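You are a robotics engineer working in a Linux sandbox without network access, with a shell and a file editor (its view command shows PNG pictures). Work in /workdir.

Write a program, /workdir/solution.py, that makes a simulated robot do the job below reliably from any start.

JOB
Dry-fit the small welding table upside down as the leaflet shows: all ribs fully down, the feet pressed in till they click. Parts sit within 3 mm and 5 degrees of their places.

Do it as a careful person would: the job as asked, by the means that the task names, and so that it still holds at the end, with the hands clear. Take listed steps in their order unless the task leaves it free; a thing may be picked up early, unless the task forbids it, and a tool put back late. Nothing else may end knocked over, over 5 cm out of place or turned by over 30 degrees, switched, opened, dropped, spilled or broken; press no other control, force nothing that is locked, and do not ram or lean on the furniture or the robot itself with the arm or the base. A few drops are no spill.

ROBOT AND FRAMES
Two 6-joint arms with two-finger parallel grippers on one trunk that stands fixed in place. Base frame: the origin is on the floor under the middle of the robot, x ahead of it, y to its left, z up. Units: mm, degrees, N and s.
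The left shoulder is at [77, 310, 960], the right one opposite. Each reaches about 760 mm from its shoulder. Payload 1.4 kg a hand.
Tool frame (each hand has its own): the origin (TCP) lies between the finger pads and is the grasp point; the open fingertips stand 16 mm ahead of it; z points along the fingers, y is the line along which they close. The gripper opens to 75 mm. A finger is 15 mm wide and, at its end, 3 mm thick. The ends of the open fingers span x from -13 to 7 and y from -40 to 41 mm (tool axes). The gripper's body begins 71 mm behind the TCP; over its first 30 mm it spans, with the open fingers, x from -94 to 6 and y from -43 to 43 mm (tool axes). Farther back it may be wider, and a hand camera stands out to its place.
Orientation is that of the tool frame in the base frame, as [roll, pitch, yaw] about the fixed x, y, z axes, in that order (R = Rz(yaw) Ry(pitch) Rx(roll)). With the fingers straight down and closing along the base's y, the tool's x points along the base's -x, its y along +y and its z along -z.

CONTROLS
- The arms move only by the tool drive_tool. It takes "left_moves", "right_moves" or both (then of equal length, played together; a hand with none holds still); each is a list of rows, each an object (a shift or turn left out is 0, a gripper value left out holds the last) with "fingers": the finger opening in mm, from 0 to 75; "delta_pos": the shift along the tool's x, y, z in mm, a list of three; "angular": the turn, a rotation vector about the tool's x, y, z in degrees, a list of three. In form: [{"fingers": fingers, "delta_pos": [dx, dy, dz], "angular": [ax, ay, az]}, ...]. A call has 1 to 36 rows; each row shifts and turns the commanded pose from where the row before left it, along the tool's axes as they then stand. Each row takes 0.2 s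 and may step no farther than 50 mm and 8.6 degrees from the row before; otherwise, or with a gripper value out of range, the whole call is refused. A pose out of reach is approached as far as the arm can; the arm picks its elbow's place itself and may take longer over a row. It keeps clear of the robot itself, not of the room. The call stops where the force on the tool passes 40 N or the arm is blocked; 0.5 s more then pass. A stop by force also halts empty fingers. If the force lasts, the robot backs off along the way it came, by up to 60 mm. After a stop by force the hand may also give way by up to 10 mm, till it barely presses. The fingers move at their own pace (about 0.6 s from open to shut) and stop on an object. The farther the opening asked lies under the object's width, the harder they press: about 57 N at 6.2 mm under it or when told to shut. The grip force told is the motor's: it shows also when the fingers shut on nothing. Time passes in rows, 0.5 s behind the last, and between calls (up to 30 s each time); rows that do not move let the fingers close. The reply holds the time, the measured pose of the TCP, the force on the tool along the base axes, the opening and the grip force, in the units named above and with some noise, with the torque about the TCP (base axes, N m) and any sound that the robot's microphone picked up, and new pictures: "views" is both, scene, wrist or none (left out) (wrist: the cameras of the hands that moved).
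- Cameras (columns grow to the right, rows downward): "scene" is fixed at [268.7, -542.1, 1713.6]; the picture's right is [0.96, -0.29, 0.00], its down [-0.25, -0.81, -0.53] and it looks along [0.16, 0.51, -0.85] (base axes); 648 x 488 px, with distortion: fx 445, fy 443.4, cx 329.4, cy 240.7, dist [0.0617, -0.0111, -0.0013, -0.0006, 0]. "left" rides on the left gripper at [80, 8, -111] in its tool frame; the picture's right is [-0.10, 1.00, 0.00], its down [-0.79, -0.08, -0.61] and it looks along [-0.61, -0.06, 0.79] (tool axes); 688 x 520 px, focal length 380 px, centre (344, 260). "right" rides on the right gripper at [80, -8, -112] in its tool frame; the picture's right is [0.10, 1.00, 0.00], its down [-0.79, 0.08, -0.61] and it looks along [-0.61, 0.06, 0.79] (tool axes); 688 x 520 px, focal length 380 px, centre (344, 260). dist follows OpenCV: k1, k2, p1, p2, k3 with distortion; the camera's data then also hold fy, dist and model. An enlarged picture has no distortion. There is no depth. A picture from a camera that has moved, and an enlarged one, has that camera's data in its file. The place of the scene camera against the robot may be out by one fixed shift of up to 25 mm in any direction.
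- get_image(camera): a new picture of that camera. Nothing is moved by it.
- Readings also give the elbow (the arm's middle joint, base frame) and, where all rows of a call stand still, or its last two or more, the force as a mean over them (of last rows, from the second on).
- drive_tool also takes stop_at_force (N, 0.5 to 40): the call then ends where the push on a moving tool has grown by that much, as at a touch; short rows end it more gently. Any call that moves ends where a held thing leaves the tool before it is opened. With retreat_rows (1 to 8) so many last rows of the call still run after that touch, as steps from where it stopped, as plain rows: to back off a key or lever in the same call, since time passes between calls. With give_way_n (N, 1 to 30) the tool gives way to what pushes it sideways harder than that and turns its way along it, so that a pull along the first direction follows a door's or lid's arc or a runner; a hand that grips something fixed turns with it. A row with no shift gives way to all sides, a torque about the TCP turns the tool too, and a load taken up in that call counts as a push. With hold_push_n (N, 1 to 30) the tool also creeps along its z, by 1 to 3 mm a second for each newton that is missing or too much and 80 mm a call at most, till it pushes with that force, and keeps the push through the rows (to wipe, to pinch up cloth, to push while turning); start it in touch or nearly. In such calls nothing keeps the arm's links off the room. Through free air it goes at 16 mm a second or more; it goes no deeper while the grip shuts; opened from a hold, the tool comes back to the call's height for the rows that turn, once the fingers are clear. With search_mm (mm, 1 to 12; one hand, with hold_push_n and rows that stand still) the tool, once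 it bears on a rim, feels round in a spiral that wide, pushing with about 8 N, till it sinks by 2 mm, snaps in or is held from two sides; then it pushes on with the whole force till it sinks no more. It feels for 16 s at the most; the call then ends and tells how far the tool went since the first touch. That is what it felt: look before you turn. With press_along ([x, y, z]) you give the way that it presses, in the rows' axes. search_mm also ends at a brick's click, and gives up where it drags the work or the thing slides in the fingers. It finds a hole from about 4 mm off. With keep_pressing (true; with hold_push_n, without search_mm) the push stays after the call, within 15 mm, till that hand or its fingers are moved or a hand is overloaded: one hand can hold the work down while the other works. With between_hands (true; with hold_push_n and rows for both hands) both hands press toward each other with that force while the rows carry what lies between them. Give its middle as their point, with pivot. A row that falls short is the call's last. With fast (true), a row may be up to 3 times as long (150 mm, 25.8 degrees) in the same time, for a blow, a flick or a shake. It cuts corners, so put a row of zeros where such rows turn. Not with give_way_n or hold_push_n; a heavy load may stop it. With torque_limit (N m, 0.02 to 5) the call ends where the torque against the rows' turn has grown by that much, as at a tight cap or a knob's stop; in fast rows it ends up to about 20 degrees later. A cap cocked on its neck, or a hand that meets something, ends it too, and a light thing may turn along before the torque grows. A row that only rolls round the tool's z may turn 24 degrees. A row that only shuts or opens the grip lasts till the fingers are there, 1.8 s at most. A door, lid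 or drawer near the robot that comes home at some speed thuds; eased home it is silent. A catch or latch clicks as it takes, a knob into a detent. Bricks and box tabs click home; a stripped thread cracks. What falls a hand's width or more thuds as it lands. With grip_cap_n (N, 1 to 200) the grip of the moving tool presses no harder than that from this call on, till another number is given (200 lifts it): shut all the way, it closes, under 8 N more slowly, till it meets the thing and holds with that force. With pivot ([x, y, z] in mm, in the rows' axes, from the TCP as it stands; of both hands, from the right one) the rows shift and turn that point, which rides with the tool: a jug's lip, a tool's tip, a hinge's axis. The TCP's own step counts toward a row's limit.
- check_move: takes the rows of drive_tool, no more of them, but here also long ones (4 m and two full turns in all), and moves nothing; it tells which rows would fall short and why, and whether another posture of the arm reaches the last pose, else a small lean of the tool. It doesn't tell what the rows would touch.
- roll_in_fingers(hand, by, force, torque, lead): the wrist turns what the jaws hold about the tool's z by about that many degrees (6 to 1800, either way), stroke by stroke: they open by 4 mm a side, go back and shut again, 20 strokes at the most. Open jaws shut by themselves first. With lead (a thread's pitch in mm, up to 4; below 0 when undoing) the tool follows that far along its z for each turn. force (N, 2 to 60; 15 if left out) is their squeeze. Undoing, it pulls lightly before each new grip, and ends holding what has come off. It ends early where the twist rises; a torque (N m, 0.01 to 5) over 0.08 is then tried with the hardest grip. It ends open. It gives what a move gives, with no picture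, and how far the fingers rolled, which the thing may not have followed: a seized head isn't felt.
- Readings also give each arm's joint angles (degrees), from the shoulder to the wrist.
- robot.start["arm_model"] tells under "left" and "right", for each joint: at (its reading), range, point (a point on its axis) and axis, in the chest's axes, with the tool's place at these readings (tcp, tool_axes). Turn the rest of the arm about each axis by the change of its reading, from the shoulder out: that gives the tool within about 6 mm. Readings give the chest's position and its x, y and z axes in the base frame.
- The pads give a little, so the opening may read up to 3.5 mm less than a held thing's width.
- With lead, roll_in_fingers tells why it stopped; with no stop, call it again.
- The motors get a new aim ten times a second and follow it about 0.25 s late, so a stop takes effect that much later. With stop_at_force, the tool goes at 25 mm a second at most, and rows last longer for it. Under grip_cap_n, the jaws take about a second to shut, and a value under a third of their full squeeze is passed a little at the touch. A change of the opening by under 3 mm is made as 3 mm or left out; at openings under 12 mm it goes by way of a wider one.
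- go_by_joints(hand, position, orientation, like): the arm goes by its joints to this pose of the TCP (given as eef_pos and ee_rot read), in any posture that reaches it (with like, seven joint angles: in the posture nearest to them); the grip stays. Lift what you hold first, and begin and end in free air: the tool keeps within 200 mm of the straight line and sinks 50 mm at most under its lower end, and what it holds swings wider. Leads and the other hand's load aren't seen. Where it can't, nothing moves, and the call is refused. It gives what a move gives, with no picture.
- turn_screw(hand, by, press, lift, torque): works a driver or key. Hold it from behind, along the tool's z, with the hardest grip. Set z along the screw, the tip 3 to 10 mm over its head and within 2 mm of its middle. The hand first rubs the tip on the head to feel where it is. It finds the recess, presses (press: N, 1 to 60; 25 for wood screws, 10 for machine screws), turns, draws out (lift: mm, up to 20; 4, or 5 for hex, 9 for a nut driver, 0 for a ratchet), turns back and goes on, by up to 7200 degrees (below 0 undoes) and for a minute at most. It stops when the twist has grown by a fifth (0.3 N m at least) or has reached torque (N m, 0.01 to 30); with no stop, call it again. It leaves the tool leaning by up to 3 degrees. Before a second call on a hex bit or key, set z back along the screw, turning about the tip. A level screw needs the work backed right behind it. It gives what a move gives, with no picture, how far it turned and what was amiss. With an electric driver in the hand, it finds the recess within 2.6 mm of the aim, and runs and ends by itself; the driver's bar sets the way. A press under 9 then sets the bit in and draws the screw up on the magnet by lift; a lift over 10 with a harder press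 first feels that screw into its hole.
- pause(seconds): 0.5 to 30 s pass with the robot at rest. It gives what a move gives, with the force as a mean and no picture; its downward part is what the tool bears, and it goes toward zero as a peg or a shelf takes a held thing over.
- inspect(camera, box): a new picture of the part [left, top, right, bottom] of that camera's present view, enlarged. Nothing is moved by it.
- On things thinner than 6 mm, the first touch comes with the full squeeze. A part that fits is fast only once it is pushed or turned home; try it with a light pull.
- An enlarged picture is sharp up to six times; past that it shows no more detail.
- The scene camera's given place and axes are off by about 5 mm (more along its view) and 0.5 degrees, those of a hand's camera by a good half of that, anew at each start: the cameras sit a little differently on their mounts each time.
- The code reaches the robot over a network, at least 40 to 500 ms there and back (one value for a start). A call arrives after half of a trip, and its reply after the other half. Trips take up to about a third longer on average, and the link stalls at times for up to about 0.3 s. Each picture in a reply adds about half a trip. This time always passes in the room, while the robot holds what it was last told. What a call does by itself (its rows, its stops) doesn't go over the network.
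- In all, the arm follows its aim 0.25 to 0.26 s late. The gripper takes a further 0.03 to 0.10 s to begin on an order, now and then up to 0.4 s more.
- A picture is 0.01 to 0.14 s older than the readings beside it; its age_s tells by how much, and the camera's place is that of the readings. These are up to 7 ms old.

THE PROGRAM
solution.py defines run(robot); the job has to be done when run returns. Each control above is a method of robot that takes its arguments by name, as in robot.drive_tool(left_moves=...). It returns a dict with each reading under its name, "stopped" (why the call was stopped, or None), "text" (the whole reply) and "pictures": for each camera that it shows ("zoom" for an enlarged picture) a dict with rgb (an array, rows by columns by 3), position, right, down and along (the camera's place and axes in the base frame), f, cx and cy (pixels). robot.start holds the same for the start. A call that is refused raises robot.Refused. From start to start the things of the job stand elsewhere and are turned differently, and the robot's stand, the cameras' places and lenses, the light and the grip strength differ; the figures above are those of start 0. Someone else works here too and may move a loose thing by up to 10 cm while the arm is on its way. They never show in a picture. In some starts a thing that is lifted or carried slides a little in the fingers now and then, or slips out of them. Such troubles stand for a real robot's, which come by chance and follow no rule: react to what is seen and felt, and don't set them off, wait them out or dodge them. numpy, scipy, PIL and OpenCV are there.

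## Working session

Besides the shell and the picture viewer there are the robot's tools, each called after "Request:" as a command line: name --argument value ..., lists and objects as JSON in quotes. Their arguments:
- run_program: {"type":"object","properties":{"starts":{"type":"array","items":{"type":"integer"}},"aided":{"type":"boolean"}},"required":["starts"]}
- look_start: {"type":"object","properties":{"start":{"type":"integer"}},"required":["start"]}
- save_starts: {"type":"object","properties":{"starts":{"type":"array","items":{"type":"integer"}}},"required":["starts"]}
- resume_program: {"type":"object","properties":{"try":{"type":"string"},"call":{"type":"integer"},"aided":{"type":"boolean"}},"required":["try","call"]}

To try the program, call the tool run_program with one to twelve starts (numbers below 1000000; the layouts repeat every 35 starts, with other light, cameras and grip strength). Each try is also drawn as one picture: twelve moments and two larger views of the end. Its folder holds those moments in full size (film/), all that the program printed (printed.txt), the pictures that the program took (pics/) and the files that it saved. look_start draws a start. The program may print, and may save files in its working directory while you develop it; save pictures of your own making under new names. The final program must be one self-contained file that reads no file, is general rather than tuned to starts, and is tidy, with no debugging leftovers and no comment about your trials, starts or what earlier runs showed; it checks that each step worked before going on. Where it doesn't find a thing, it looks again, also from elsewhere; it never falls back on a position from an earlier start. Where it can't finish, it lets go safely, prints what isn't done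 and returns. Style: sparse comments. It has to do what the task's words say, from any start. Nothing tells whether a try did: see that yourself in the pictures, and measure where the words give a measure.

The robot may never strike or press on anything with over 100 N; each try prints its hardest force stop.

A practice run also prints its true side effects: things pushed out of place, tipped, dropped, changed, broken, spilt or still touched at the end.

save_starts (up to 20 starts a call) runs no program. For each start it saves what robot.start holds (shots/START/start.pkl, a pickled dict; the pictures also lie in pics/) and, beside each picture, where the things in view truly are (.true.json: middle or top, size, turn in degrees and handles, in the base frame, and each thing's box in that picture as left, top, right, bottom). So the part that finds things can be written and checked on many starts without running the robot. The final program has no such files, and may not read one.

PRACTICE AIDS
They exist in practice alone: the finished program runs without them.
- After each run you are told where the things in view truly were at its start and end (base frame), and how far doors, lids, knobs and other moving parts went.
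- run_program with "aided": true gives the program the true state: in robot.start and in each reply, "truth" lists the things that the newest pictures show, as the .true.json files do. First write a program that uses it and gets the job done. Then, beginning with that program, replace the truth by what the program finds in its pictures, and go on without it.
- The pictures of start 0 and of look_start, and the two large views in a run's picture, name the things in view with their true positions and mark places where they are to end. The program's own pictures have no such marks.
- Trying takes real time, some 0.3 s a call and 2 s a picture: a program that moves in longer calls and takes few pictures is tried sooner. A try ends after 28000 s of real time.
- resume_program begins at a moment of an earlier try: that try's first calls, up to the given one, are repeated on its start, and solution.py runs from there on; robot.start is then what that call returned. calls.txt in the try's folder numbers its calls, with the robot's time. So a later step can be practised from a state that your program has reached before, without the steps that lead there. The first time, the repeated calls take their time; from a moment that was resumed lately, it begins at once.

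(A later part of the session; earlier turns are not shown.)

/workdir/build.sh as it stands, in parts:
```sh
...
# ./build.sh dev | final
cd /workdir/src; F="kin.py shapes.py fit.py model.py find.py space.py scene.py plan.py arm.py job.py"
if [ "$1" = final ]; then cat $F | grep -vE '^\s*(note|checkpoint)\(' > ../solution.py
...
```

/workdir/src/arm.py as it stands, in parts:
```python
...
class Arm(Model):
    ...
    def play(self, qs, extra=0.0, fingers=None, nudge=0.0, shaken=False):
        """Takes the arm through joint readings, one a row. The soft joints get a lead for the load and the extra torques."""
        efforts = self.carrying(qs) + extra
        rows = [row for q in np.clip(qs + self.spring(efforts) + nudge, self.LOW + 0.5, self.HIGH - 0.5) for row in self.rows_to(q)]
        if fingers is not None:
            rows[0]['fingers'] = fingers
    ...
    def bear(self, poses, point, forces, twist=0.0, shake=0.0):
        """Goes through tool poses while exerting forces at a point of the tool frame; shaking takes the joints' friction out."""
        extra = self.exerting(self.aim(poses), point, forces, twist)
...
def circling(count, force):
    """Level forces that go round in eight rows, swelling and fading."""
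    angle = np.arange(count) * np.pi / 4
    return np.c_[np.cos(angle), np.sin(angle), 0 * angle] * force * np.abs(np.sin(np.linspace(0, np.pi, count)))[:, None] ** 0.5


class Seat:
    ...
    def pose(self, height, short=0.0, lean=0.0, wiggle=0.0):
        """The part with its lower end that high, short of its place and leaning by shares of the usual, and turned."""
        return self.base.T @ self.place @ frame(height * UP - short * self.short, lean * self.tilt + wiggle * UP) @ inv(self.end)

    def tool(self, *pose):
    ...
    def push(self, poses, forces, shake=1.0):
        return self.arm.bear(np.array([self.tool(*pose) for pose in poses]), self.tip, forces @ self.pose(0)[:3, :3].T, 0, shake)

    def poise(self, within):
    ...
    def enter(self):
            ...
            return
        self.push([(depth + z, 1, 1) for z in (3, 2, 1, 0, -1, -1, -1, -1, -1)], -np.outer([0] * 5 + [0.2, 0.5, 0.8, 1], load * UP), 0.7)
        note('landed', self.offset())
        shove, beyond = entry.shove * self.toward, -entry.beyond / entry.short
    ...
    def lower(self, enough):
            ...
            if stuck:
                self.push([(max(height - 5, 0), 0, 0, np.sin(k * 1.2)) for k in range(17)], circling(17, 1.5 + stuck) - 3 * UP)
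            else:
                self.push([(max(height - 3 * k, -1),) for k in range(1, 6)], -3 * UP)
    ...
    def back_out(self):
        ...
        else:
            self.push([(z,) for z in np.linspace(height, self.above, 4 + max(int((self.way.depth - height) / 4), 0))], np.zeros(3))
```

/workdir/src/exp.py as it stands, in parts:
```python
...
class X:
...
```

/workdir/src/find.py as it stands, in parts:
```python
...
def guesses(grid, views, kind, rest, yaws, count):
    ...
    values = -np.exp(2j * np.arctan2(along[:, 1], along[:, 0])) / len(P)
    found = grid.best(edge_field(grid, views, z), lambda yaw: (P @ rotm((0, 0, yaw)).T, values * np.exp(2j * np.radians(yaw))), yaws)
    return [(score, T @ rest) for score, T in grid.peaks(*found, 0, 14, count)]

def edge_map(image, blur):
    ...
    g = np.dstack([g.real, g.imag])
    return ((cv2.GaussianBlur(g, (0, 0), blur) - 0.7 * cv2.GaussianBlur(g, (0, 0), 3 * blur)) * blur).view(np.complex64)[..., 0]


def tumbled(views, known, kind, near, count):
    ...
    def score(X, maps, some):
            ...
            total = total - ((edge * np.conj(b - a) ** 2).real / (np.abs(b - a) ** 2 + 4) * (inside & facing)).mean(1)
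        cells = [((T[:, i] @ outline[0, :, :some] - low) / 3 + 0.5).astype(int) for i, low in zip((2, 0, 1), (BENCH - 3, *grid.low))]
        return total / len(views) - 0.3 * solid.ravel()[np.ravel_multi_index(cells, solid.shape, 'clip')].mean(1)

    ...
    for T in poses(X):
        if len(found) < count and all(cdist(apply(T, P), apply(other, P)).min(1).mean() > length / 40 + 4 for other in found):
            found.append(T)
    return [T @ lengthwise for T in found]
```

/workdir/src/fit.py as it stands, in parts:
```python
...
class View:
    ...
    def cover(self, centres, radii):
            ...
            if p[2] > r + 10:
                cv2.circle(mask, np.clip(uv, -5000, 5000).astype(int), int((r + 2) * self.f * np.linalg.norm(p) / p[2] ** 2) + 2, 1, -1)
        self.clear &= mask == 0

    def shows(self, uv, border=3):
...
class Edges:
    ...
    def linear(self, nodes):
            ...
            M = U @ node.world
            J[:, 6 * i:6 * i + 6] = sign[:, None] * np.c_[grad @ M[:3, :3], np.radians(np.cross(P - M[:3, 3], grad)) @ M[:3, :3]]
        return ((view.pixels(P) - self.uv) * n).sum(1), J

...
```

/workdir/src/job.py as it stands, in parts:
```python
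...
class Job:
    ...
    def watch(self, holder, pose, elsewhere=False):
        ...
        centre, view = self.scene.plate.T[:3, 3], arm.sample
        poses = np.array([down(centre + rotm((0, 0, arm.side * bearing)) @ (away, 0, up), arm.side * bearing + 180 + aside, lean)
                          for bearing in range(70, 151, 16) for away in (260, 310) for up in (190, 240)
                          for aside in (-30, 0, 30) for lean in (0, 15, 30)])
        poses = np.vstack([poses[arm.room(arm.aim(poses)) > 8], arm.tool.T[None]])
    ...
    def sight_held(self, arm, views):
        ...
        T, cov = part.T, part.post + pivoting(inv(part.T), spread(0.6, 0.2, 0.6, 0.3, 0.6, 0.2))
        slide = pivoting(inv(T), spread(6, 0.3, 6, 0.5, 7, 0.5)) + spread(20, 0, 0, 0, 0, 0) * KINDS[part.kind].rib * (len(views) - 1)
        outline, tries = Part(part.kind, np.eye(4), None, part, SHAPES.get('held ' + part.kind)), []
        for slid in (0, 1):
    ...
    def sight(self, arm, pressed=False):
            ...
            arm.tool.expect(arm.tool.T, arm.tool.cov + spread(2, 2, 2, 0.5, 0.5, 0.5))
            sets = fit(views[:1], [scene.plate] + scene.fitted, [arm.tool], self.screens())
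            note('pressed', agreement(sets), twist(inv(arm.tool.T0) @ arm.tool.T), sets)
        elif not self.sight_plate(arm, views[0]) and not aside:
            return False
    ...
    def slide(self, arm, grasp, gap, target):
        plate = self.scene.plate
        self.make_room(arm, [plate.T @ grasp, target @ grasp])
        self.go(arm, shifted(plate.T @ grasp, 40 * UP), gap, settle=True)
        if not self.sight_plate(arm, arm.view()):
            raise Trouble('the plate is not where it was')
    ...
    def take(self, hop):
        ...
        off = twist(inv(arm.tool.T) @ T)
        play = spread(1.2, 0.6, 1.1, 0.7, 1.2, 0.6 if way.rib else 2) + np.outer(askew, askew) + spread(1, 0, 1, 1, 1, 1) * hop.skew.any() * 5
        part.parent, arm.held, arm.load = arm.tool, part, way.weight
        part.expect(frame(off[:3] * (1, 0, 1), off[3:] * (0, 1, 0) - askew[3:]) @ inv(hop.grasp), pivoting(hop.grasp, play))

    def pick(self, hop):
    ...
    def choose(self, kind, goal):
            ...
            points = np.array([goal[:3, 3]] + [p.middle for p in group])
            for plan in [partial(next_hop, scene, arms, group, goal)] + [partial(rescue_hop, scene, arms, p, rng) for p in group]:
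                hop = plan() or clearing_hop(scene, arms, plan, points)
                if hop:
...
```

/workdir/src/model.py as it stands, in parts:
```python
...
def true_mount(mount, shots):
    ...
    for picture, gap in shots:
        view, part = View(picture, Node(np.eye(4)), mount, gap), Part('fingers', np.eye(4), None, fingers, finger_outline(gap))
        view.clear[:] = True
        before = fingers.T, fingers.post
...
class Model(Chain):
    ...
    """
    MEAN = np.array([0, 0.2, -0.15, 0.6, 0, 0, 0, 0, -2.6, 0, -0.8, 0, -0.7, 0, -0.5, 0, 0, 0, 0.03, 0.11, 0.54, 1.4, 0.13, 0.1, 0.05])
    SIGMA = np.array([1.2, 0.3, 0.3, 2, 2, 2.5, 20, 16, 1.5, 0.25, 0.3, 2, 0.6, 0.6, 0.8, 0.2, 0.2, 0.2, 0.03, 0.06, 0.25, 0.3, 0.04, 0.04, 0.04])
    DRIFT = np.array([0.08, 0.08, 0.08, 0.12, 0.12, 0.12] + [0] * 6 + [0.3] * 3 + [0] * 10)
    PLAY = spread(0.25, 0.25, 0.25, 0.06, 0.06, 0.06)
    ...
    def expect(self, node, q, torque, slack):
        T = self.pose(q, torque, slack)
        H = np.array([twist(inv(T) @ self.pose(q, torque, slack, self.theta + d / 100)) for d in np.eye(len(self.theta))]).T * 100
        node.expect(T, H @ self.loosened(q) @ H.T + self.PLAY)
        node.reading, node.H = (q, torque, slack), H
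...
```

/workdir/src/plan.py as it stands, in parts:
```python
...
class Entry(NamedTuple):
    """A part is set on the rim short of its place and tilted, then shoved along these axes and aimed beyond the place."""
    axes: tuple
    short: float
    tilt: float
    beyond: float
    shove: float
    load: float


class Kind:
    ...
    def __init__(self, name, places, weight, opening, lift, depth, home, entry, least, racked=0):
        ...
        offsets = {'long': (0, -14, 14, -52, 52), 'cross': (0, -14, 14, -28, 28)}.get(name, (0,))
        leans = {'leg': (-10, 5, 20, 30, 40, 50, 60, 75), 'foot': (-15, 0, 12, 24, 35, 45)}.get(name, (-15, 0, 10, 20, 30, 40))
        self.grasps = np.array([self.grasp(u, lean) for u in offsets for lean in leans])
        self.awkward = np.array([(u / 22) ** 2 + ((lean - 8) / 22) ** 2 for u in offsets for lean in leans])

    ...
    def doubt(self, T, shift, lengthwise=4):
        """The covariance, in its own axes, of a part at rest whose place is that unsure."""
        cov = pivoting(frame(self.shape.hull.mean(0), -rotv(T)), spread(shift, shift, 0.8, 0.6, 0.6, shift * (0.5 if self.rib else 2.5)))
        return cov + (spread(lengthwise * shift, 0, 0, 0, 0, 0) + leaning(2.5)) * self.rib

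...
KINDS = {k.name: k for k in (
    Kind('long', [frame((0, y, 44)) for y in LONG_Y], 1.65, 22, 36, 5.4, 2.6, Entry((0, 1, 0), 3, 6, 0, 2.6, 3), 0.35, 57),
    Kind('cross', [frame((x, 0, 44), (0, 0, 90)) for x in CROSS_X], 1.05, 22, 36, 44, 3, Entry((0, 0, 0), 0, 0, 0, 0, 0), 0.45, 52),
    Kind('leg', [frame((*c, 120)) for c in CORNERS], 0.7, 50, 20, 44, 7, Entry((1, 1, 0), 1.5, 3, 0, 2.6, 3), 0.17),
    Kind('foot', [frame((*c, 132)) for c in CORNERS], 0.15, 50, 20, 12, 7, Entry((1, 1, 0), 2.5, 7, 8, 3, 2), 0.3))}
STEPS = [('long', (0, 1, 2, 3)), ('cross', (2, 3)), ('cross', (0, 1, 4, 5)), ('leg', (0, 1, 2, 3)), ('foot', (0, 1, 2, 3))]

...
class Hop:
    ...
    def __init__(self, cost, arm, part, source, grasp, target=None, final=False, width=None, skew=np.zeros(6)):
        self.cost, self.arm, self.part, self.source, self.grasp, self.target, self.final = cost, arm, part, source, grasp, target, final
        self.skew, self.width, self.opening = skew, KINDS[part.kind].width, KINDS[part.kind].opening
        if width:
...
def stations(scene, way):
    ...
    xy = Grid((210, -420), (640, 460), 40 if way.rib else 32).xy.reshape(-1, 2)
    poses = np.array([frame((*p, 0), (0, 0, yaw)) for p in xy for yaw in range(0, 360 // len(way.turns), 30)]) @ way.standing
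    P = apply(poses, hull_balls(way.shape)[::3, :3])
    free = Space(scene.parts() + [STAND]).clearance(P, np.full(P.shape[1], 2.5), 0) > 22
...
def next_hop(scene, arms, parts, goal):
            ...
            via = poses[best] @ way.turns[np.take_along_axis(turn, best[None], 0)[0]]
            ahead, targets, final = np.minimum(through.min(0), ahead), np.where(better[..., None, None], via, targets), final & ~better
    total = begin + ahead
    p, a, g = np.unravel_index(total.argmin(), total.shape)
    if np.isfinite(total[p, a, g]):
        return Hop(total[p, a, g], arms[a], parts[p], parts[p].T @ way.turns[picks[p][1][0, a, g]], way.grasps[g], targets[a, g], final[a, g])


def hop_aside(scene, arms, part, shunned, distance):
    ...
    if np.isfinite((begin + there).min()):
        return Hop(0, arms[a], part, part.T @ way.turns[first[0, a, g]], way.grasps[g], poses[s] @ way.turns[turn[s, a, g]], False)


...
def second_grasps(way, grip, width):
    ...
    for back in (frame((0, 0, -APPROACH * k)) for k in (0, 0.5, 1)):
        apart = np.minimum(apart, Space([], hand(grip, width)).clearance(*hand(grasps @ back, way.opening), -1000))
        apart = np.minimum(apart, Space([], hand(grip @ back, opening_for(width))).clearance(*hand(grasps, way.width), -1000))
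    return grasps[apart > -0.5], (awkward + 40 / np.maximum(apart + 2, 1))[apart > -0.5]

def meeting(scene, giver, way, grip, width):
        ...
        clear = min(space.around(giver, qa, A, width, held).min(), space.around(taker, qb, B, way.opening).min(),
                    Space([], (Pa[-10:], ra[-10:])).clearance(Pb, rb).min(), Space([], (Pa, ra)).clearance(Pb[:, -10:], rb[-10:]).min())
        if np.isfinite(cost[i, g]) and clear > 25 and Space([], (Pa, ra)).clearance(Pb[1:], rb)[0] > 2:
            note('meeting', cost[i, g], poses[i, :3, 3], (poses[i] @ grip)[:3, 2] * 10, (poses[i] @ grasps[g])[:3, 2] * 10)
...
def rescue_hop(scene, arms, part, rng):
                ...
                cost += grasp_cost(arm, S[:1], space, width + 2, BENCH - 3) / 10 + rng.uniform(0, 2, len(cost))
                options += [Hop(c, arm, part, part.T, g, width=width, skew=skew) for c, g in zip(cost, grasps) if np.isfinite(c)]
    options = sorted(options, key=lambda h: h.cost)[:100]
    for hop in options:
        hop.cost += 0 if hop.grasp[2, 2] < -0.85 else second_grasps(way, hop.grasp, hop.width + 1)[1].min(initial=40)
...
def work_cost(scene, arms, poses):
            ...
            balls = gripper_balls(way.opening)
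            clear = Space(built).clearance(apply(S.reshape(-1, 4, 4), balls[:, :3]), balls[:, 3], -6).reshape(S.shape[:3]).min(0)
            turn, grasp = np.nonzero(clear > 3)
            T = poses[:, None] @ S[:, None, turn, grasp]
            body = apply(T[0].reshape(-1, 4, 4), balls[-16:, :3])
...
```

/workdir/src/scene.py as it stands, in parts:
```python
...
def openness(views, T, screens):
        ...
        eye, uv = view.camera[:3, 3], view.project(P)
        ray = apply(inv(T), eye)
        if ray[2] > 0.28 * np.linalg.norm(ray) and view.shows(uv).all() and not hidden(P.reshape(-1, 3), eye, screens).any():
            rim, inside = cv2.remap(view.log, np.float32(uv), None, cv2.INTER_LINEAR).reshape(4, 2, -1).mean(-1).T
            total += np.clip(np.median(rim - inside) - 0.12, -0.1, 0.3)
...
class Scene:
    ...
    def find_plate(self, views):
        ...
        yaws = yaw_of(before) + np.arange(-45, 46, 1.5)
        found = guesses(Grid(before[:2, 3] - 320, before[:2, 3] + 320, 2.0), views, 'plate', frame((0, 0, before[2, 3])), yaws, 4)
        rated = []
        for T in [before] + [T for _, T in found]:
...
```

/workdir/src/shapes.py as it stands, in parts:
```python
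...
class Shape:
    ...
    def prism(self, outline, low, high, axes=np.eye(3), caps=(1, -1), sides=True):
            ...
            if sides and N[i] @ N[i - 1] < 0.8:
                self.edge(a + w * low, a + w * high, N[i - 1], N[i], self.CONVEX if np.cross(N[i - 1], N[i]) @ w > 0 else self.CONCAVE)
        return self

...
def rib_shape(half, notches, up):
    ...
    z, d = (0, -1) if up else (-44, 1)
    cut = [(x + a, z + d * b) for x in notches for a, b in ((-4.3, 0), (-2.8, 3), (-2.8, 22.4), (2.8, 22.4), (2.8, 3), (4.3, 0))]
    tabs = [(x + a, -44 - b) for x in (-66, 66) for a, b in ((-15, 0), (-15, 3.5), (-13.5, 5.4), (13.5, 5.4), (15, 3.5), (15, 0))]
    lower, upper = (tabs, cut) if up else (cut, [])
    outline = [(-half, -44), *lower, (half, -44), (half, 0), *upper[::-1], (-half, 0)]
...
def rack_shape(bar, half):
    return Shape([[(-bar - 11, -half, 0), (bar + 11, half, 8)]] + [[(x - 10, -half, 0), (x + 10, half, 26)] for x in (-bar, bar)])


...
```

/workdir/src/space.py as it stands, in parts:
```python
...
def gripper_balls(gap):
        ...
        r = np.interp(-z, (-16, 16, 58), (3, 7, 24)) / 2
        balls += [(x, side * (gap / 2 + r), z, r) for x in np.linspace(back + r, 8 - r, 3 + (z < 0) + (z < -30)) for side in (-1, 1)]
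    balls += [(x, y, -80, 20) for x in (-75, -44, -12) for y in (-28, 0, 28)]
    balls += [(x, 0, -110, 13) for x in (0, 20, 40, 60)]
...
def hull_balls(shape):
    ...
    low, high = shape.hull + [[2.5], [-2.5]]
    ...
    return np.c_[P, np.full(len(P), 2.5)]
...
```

```bash
cd /workdir; cp -r src src_before_tidy; cat > e.py <<'E'
from ed import *
sub('shapes.py', '''                self.edge(a + w * low, a + w * high, N[i - 1], N[i], self.CONVEX if np.cross(N[i - 1], N[i]) @ w > 0 else self.CONCAVE)
''', '''                form = self.CONVEX if np.cross(N[i - 1], N[i]) @ w > 0 else self.CONCAVE
                self.edge(a + w * low, a + w * high, N[i - 1], N[i], form)
''', '''    cut = [(x + a, z + d * b) for x in notches for a, b in ((-4.3, 0), (-2.8, 3), (-2.8, 22.4), (2.8, 22.4), (2.8, 3), (4.3, 0))]
    tabs = [(x + a, -44 - b) for x in (-66, 66) for a, b in ((-15, 0), (-15, 3.5), (-13.5, 5.4), (13.5, 5.4), (15, 3.5), (15, 0))]
''', '''    notch = ((-4.3, 0), (-2.8, 3), (-2.8, 22.4), (2.8, 22.4), (2.8, 3), (4.3, 0))
    tab = ((-15, 0), (-15, 3.5), (-13.5, 5.4), (13.5, 5.4), (15, 3.5), (15, 0))
    cut = [(x + a, z + d * b) for x in notches for a, b in notch]
    tabs = [(x + a, -44 - b) for x in (-66, 66) for a, b in tab]
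''', '''    return Shape([[(-bar - 11, -half, 0), (bar + 11, half, 8)]] + [[(x - 10, -half, 0), (x + 10, half, 26)] for x in (-bar, bar)])
''', '''    bars = [[(x - 10, -half, 0), (x + 10, half, 26)] for x in (-bar, bar)]
    return Shape([[(-bar - 11, -half, 0), (bar + 11, half, 8)]] + bars)
''')
sub('fit.py', '''                cv2.circle(mask, np.clip(uv, -5000, 5000).astype(int), int((r + 2) * self.f * np.linalg.norm(p) / p[2] ** 2) + 2, 1, -1)
''', '''                radius = int((r + 2) * self.f * np.linalg.norm(p) / p[2] ** 2) + 2
                cv2.circle(mask, np.clip(uv, -5000, 5000).astype(int), radius, 1, -1)
''', '''            J[:, 6 * i:6 * i + 6] = sign[:, None] * np.c_[grad @ M[:3, :3], np.radians(np.cross(P - M[:3, 3], grad)) @ M[:3, :3]]
''', '''            turning = np.radians(np.cross(P - M[:3, 3], grad))
            J[:, 6 * i:6 * i + 6] = sign[:, None] * np.c_[grad @ M[:3, :3], turning @ M[:3, :3]]
''')
sub('model.py', '''        view, part = View(picture, Node(np.eye(4)), mount, gap), Part('fingers', np.eye(4), None, fingers, finger_outline(gap))
''', '''        view = View(picture, Node(np.eye(4)), mount, gap)
        part = Part('fingers', np.eye(4), None, fingers, finger_outline(gap))
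''', '''0, -0.8, 0, -0.7, 0, -0.5, 0, 0, 0, 0.03, 0.11,''', '''0, -0.8, 0, -0.7, 0, -0.5, 0, 0, 0,
                     0.03, 0.11,''', '''0.2, 0.2, 0.2, 0.03, 0.06,''', '''0.2, 0.2, 0.2,
                      0.03, 0.06,''', '''        H = np.array([twist(inv(T) @ self.pose(q, torque, slack, self.theta + d / 100)) for d in np.eye(len(self.theta))]).T * 100
''', '''        varied = self.theta + np.eye(len(self.theta)) / 100
        H = np.array([twist(inv(T) @ self.pose(q, torque, slack, theta)) for theta in varied]).T * 100
''')
sub('find.py', '''    found = grid.best(edge_field(grid, views, z), lambda yaw: (P @ rotm((0, 0, yaw)).T, values * np.exp(2j * np.radians(yaw))), yaws)
''', '''    field = edge_field(grid, views, z)
    found = grid.best(field, lambda yaw: (P @ rotm((0, 0, yaw)).T, values * np.exp(2j * np.radians(yaw))), yaws)
''', '''    return ((cv2.GaussianBlur(g, (0, 0), blur) - 0.7 * cv2.GaussianBlur(g, (0, 0), 3 * blur)) * blur).view(np.complex64)[..., 0]
''', '''    g = (cv2.GaussianBlur(g, (0, 0), blur) - 0.7 * cv2.GaussianBlur(g, (0, 0), 3 * blur)) * blur
    return g.view(np.complex64)[..., 0]
''', '''.astype(int) for i, low in zip((2, 0, 1), (BENCH - 3, *grid.low))]
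''', '''.astype(int)
                 for i, low in zip((2, 0, 1), (BENCH - 3, *grid.low))]
''', '''        if len(found) < count and all(cdist(apply(T, P), apply(other, P)).min(1).mean() > length / 40 + 4 for other in found):
''', '''        gaps = (cdist(apply(T, P), apply(other, P)).min(1).mean() for other in found)
        if len(found) < count and all(gap > length / 40 + 4 for gap in gaps):
''')
sub('space.py', '''        balls += [(x, side * (gap / 2 + r), z, r) for x in np.linspace(back + r, 8 - r, 3 + (z < 0) + (z < -30)) for side in (-1, 1)]
''', '''        row = np.linspace(back + r, 8 - r, 3 + (z < 0) + (z < -30))
        balls += [(x, side * (gap / 2 + r), z, r) for x in row for side in (-1, 1)]
''', '''    P = np.stack(np.meshgrid(*[np.linspace(a, b, 1 + int(np.ceil((b - a) / 11))) for a, b in zip(low, high)]), -1).reshape(-1, 3)
''', '''    axes = [np.linspace(a, b, 1 + int(np.ceil((b - a) / 11))) for a, b in zip(low, high)]
    P = np.stack(np.meshgrid(*axes), -1).reshape(-1, 3)
''')
sub('scene.py', '''        ray = apply(inv(T), eye)
        if ray[2] > 0.28 * np.linalg.norm(ray) and view.shows(uv).all() and not hidden(P.reshape(-1, 3), eye, screens).any():
''', '''        facing = apply(inv(T), eye)[2] > 0.28 * np.linalg.norm(eye - T[:3, 3])
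        if facing and view.shows(uv).all() and not hidden(P.reshape(-1, 3), eye, screens).any():
''', '''        found = guesses(Grid(before[:2, 3] - 320, before[:2, 3] + 320, 2.0), views, 'plate', frame((0, 0, before[2, 3])), yaws, 4)
''', '''        grid = Grid(before[:2, 3] - 320, before[:2, 3] + 320, 2.0)
        found = guesses(grid, views, 'plate', frame((0, 0, before[2, 3])), yaws, 4)
''')
sub('plan.py', '''        leans = {'leg': (-10, 5, 20, 30, 40, 50, 60, 75), 'foot': (-15, 0, 12, 24, 35, 45)}.get(name, (-15, 0, 10, 20, 30, 40))
''', '''        leans = {'leg': (-10, 5, 20, 30, 40, 50, 60, 75), 'foot': (-15, 0, 12, 24, 35, 45)}
        leans = leans.get(name, (-15, 0, 10, 20, 30, 40))
''', '''        cov = pivoting(frame(self.shape.hull.mean(0), -rotv(T)), spread(shift, shift, 0.8, 0.6, 0.6, shift * (0.5 if self.rib else 2.5)))
''', '''        turn = shift * (0.5 if self.rib else 2.5)
        cov = pivoting(frame(self.shape.hull.mean(0), -rotv(T)), spread(shift, shift, 0.8, 0.6, 0.6, turn))
''', '''    axes: tuple
    short: float
    tilt: float
    beyond: float
    shove: float
    load: float
''', '''    axes: tuple = (0, 0, 0)
    short: float = 0
    tilt: float = 0
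    beyond: float = 0
    shove: float = 0
    load: float = 0
''', '''    Kind('long', [frame((0, y, 44)) for y in LONG_Y], 1.65, 22, 36, 5.4, 2.6, Entry((0, 1, 0), 3, 6, 0, 2.6, 3), 0.35, 57),
    Kind('cross', [frame((x, 0, 44), (0, 0, 90)) for x in CROSS_X], 1.05, 22, 36, 44, 3, Entry((0, 0, 0), 0, 0, 0, 0, 0), 0.45, 52),
    Kind('leg', [frame((*c, 120)) for c in CORNERS], 0.7, 50, 20, 44, 7, Entry((1, 1, 0), 1.5, 3, 0, 2.6, 3), 0.17),
    Kind('foot', [frame((*c, 132)) for c in CORNERS], 0.15, 50, 20, 12, 7, Entry((1, 1, 0), 2.5, 7, 8, 3, 2), 0.3))}
''', '''    Kind('long', [frame((0, y, 44)) for y in LONG_Y], weight=1.65, opening=22, lift=36, depth=5.4, home=2.6,
         entry=Entry((0, 1, 0), short=3, tilt=6, shove=2.6, load=3), least=0.35, racked=57),
    Kind('cross', [frame((x, 0, 44), (0, 0, 90)) for x in CROSS_X], weight=1.05, opening=22, lift=36, depth=44, home=3,
         entry=Entry(), least=0.45, racked=52),
    Kind('leg', [frame((*c, 120)) for c in CORNERS], weight=0.7, opening=50, lift=20, depth=44, home=7,
         entry=Entry((1, 1, 0), short=1.5, tilt=3, shove=2.6, load=3), least=0.17),
    Kind('foot', [frame((*c, 132)) for c in CORNERS], weight=0.15, opening=50, lift=20, depth=12, home=7,
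         entry=Entry((1, 1, 0), short=2.5, tilt=7, beyond=8, shove=3, load=2), least=0.3))}
''', '''        self.cost, self.arm, self.part, self.source, self.grasp, self.target, self.final = cost, arm, part, source, grasp, target, final
''', '''        self.cost, self.arm, self.part, self.grasp = cost, arm, part, grasp
        self.source, self.target, self.final = source, target, final
''', '''    poses = np.array([frame((*p, 0), (0, 0, yaw)) for p in xy for yaw in range(0, 360 // len(way.turns), 30)]) @ way.standing
''', '''    yaws = range(0, 360 // len(way.turns), 30)
    poses = np.array([frame((*p, 0), (0, 0, yaw)) for p in xy for yaw in yaws]) @ way.standing
''', '''            ahead, targets, final = np.minimum(through.min(0), ahead), np.where(better[..., None, None], via, targets), final & ~better
''', '''            ahead, final = np.minimum(through.min(0), ahead), final & ~better
            targets = np.where(better[..., None, None], via, targets)
''', '''        return Hop(total[p, a, g], arms[a], parts[p], parts[p].T @ way.turns[picks[p][1][0, a, g]], way.grasps[g], targets[a, g], final[a, g])
''', '''        source = parts[p].T @ way.turns[picks[p][1][0, a, g]]
        return Hop(total[p, a, g], arms[a], parts[p], source, way.grasps[g], targets[a, g], final[a, g])
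''', '''        return Hop(0, arms[a], part, part.T @ way.turns[first[0, a, g]], way.grasps[g], poses[s] @ way.turns[turn[s, a, g]], False)
''', '''        source, target = part.T @ way.turns[first[0, a, g]], poses[s] @ way.turns[turn[s, a, g]]
        return Hop(0, arms[a], part, source, way.grasps[g], target)
''', '''        apart = np.minimum(apart, Space([], hand(grip, width)).clearance(*hand(grasps @ back, way.opening), -1000))
        apart = np.minimum(apart, Space([], hand(grip @ back, opening_for(width))).clearance(*hand(grasps, way.width), -1000))
''', '''        coming = Space([], hand(grip, width)).clearance(*hand(grasps @ back, way.opening), -1000)
        leaving = Space([], hand(grip @ back, opening_for(width))).clearance(*hand(grasps, way.width), -1000)
        apart = np.minimum(apart, np.minimum(coming, leaving))
''', '''.clearance(Pb, rb).min(), Space([], (Pa, ra))''', '''.clearance(Pb, rb).min(),
                    Space([], (Pa, ra))''', '''skew=skew) for c, g in zip(cost, grasps) if np.isfinite(c)]
''', '''skew=skew)
                            for c, g in zip(cost, grasps) if np.isfinite(c)]
''', '''            clear = Space(built).clearance(apply(S.reshape(-1, 4, 4), balls[:, :3]), balls[:, 3], -6).reshape(S.shape[:3]).min(0)
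            turn, grasp = np.nonzero(clear > 3)
''', '''            clear = Space(built).clearance(apply(S.reshape(-1, 4, 4), balls[:, :3]), balls[:, 3], -6)
            turn, grasp = np.nonzero(clear.reshape(S.shape[:3]).min(0) > 3)
''')
sub('arm.py', '''one a row. The soft joints get a lead for the load and the extra torques."""''', '''one a row, with a lead for the load and the extra torques."""''',
'''        rows = [row for q in np.clip(qs + self.spring(efforts) + nudge, self.LOW + 0.5, self.HIGH - 0.5) for row in self.rows_to(q)]
''', '''        aims = np.clip(qs + self.spring(efforts) + nudge, self.LOW + 0.5, self.HIGH - 0.5)
        rows = [row for q in aims for row in self.rows_to(q)]
''', '''while exerting forces at a point of the tool frame; shaking takes the joints' friction out."""''', '''while exerting forces at a point of the tool frame; shaking takes the friction out."""''',
'''    angle = np.arange(count) * np.pi / 4
    return np.c_[np.cos(angle), np.sin(angle), 0 * angle] * force * np.abs(np.sin(np.linspace(0, np.pi, count)))[:, None] ** 0.5
''', '''    angle, swell = np.arange(count) * np.pi / 4, np.abs(np.sin(np.linspace(0, np.pi, count))) ** 0.5
    return np.c_[np.cos(angle), np.sin(angle), 0 * angle] * force * swell[:, None]
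''', '''        return self.base.T @ self.place @ frame(height * UP - short * self.short, lean * self.tilt + wiggle * UP) @ inv(self.end)
''', '''        off = frame(height * UP - short * self.short, lean * self.tilt + wiggle * UP)
        return self.base.T @ self.place @ off @ inv(self.end)
''', '''        return self.arm.bear(np.array([self.tool(*pose) for pose in poses]), self.tip, forces @ self.pose(0)[:3, :3].T, 0, shake)
''', '''        tools = np.array([self.tool(*pose) for pose in poses])
        return self.arm.bear(tools, self.tip, forces @ self.pose(0)[:3, :3].T, 0, shake)
''', '''        self.push([(depth + z, 1, 1) for z in (3, 2, 1, 0, -1, -1, -1, -1, -1)], -np.outer([0] * 5 + [0.2, 0.5, 0.8, 1], load * UP), 0.7)
''', '''        poses = [(depth + z, 1, 1) for z in (3, 2, 1, 0, -1, -1, -1, -1, -1)]
        self.push(poses, -np.outer([0] * 5 + [0.2, 0.5, 0.8, 1], load * UP), 0.7)
''', '''                self.push([(max(height - 5, 0), 0, 0, np.sin(k * 1.2)) for k in range(17)], circling(17, 1.5 + stuck) - 3 * UP)
''', '''                poses = [(max(height - 5, 0), 0, 0, np.sin(k * 1.2)) for k in range(17)]
                self.push(poses, circling(17, 1.5 + stuck) - 3 * UP)
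''', '''            self.push([(z,) for z in np.linspace(height, self.above, 4 + max(int((self.way.depth - height) / 4), 0))], np.zeros(3))
''', '''            count = 4 + max(int((self.way.depth - height) / 4), 0)
            self.push([(z,) for z in np.linspace(height, self.above, count)], np.zeros(3))
''')
sub('job.py', '''        poses = np.array([down(centre + rotm((0, 0, arm.side * bearing)) @ (away, 0, up), arm.side * bearing + 180 + aside, lean)
                          for bearing in range(70, 151, 16) for away in (260, 310) for up in (190, 240)
''', '''        poses = np.array([down(centre + rotm((0, 0, bearing)) @ (away, 0, up), bearing + 180 + aside, lean)
                          for bearing in arm.side * np.arange(70, 151, 16) for away in (260, 310) for up in (190, 240)
''', '''        slide = pivoting(inv(T), spread(6, 0.3, 6, 0.5, 7, 0.5)) + spread(20, 0, 0, 0, 0, 0) * KINDS[part.kind].rib * (len(views) - 1)
''', '''        lengthwise = 20 if KINDS[part.kind].rib and len(views) > 1 else 0
        slide = pivoting(inv(T), spread(6, 0.3, 6, 0.5, 7, 0.5)) + spread(lengthwise, 0, 0, 0, 0, 0)
''', '''        play = spread(1.2, 0.6, 1.1, 0.7, 1.2, 0.6 if way.rib else 2) + np.outer(askew, askew) + spread(1, 0, 1, 1, 1, 1) * hop.skew.any() * 5
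''', '''        play = spread(1.2, 0.6, 1.1, 0.7, 1.2, 0.6 if way.rib else 2)
        if hop.skew.any():
            play += np.outer(askew, askew) + 5 * spread(1, 0, 1, 1, 1, 1)
''', '''        plate = self.scene.plate
        return [(kind, place) for kind, slots in STEPS
                for place in sorted((KINDS[kind].places[i] for i in slots), key=lambda T: -(plate.T @ T)[0, 3] if plate else 0)
''', '''        plate = self.scene.plate.T if self.scene.plate else np.eye(4)
        return [(kind, place) for kind, slots in STEPS
                for place in sorted((KINDS[kind].places[i] for i in slots), key=lambda T: -(plate @ T)[0, 3])
''', '''            for plan in [partial(next_hop, scene, arms, group, goal)] + [partial(rescue_hop, scene, arms, p, rng) for p in group]:
''', '''            rescues = [partial(rescue_hop, scene, arms, part, rng) for part in group]
            for plan in [partial(next_hop, scene, arms, group, goal)] + rescues:
''', '''            sets = fit(views[:1], [scene.plate] + scene.fitted, [arm.tool], self.screens())
            note('pressed', agreement(sets), twist(inv(arm.tool.T0) @ arm.tool.T), sets)
''', '''            fit(views[:1], [scene.plate] + scene.fitted, [arm.tool], self.screens())
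            note('pressed', twist(inv(arm.tool.T0) @ arm.tool.T))
''')
E
python e.py; ./build.sh final; awk 'length>124' solution.py | wc -l; sed -i 's/^dev.fit=.*/dev.fit=lambda *a,**k:[]; dev.agreement=lambda *a,**k:(0,0)/' dry.py; time python dry.py "range(0,35,4)" 1 | cut -c1-200
```

```text
2376 solution.py
0
0 slide[-60.   0.]-45 l4 l4 l5 l5 r6 r6 r9 r7 r5 r6 l8 l11 l3 l4 l13 r7 r6 r5 {'long': (59, 111), 'cross': (89, 118), 'leg': (97, 139), 'foot': (126, 143)} rows 4566 10s
4 slide[-120.   30.]0 l4 l4 l5 l6 r4 r3 r7 r5 r3 r3 l7 r12 l15 l> r3 r9 r6 r7 r8 {'long': (59, 110), 'cross': (101, 168), 'leg': (86, 147), 'foot': (129, 143)} rows 4859 13s
8 slide[-60. -30.]-15 l9 l6 l3 l5 r4 r3 r8 r6 r4 r4 r6 l6 l4 l3 r5 r9 r4 r5 {'long': (79, 153), 'cross': (101, 170), 'leg': (92, 136), 'foot': (135, 149)} rows 4657 13s
12 r> slide[-160.  -30.]0 l5 l4 l3 l3 r6 r6 r8 r7 r6 r6 l4 l11 l5 l13 r10 r5 r6 r13 {'foot': (112, 143), 'long': (63, 114), 'cross': (99, 170), 'leg': (94, 133)} rows 4934 12s
20 l15 l12 l5 l4 r5 r5 r4 r5 r7 r8 r8 l6 l11 l7 r6 r12 r4 r8 {'long': (69, 129), 'cross': (94, 171), 'leg': (95, 140), 'foot': (127, 143)} rows 4426 13s
24 r16 l12 l6 l6 r5 r5 r8 r7 r6 r8 l7 l> r5 l8 l13 r12 r5 r6 r4 {'long': (68, 130), 'cross': (101, 170), 'leg': (84, 127), 'foot': (128, 144)} rows 4833 13s
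28 slide[-40.   0.]15 l10 l8 l5 l6 r6 r6 r5 r5 r9 r> l> l5 r8 l6 l9 l10 r8 l6 r5 r8 {'long': (66, 128), 'cross': (84, 149), 'leg': (92, 125), 'foot': (119, 143)} rows 5100 13s
32 r15 l11 l5 l5 r4 r4 r4 r4 r6 r7 l> r5 l6 l11 l4 r5 l7 r4 r6 {'long': (71, 131), 'cross': (87, 135), 'leg': (86, 141), 'foot': (122, 143)} rows 4879 14s
real	1m41.468s
user	1m40.600s
sys	0m0.336s
```

```bash
cd /workdir; echo '{"most":12,"exp":"/workdir/src/exp_flip.py","p":{"long":0.12,"cross":0.08,"leg":0.25,"foot":0.15}}' > conf.json; ./build.sh dev; du -sh runs; df -h /workdir | tail -1
```

```text
2529 solution.py
28G	runs
/dev/vda        252G   30G   52G  37% /
```

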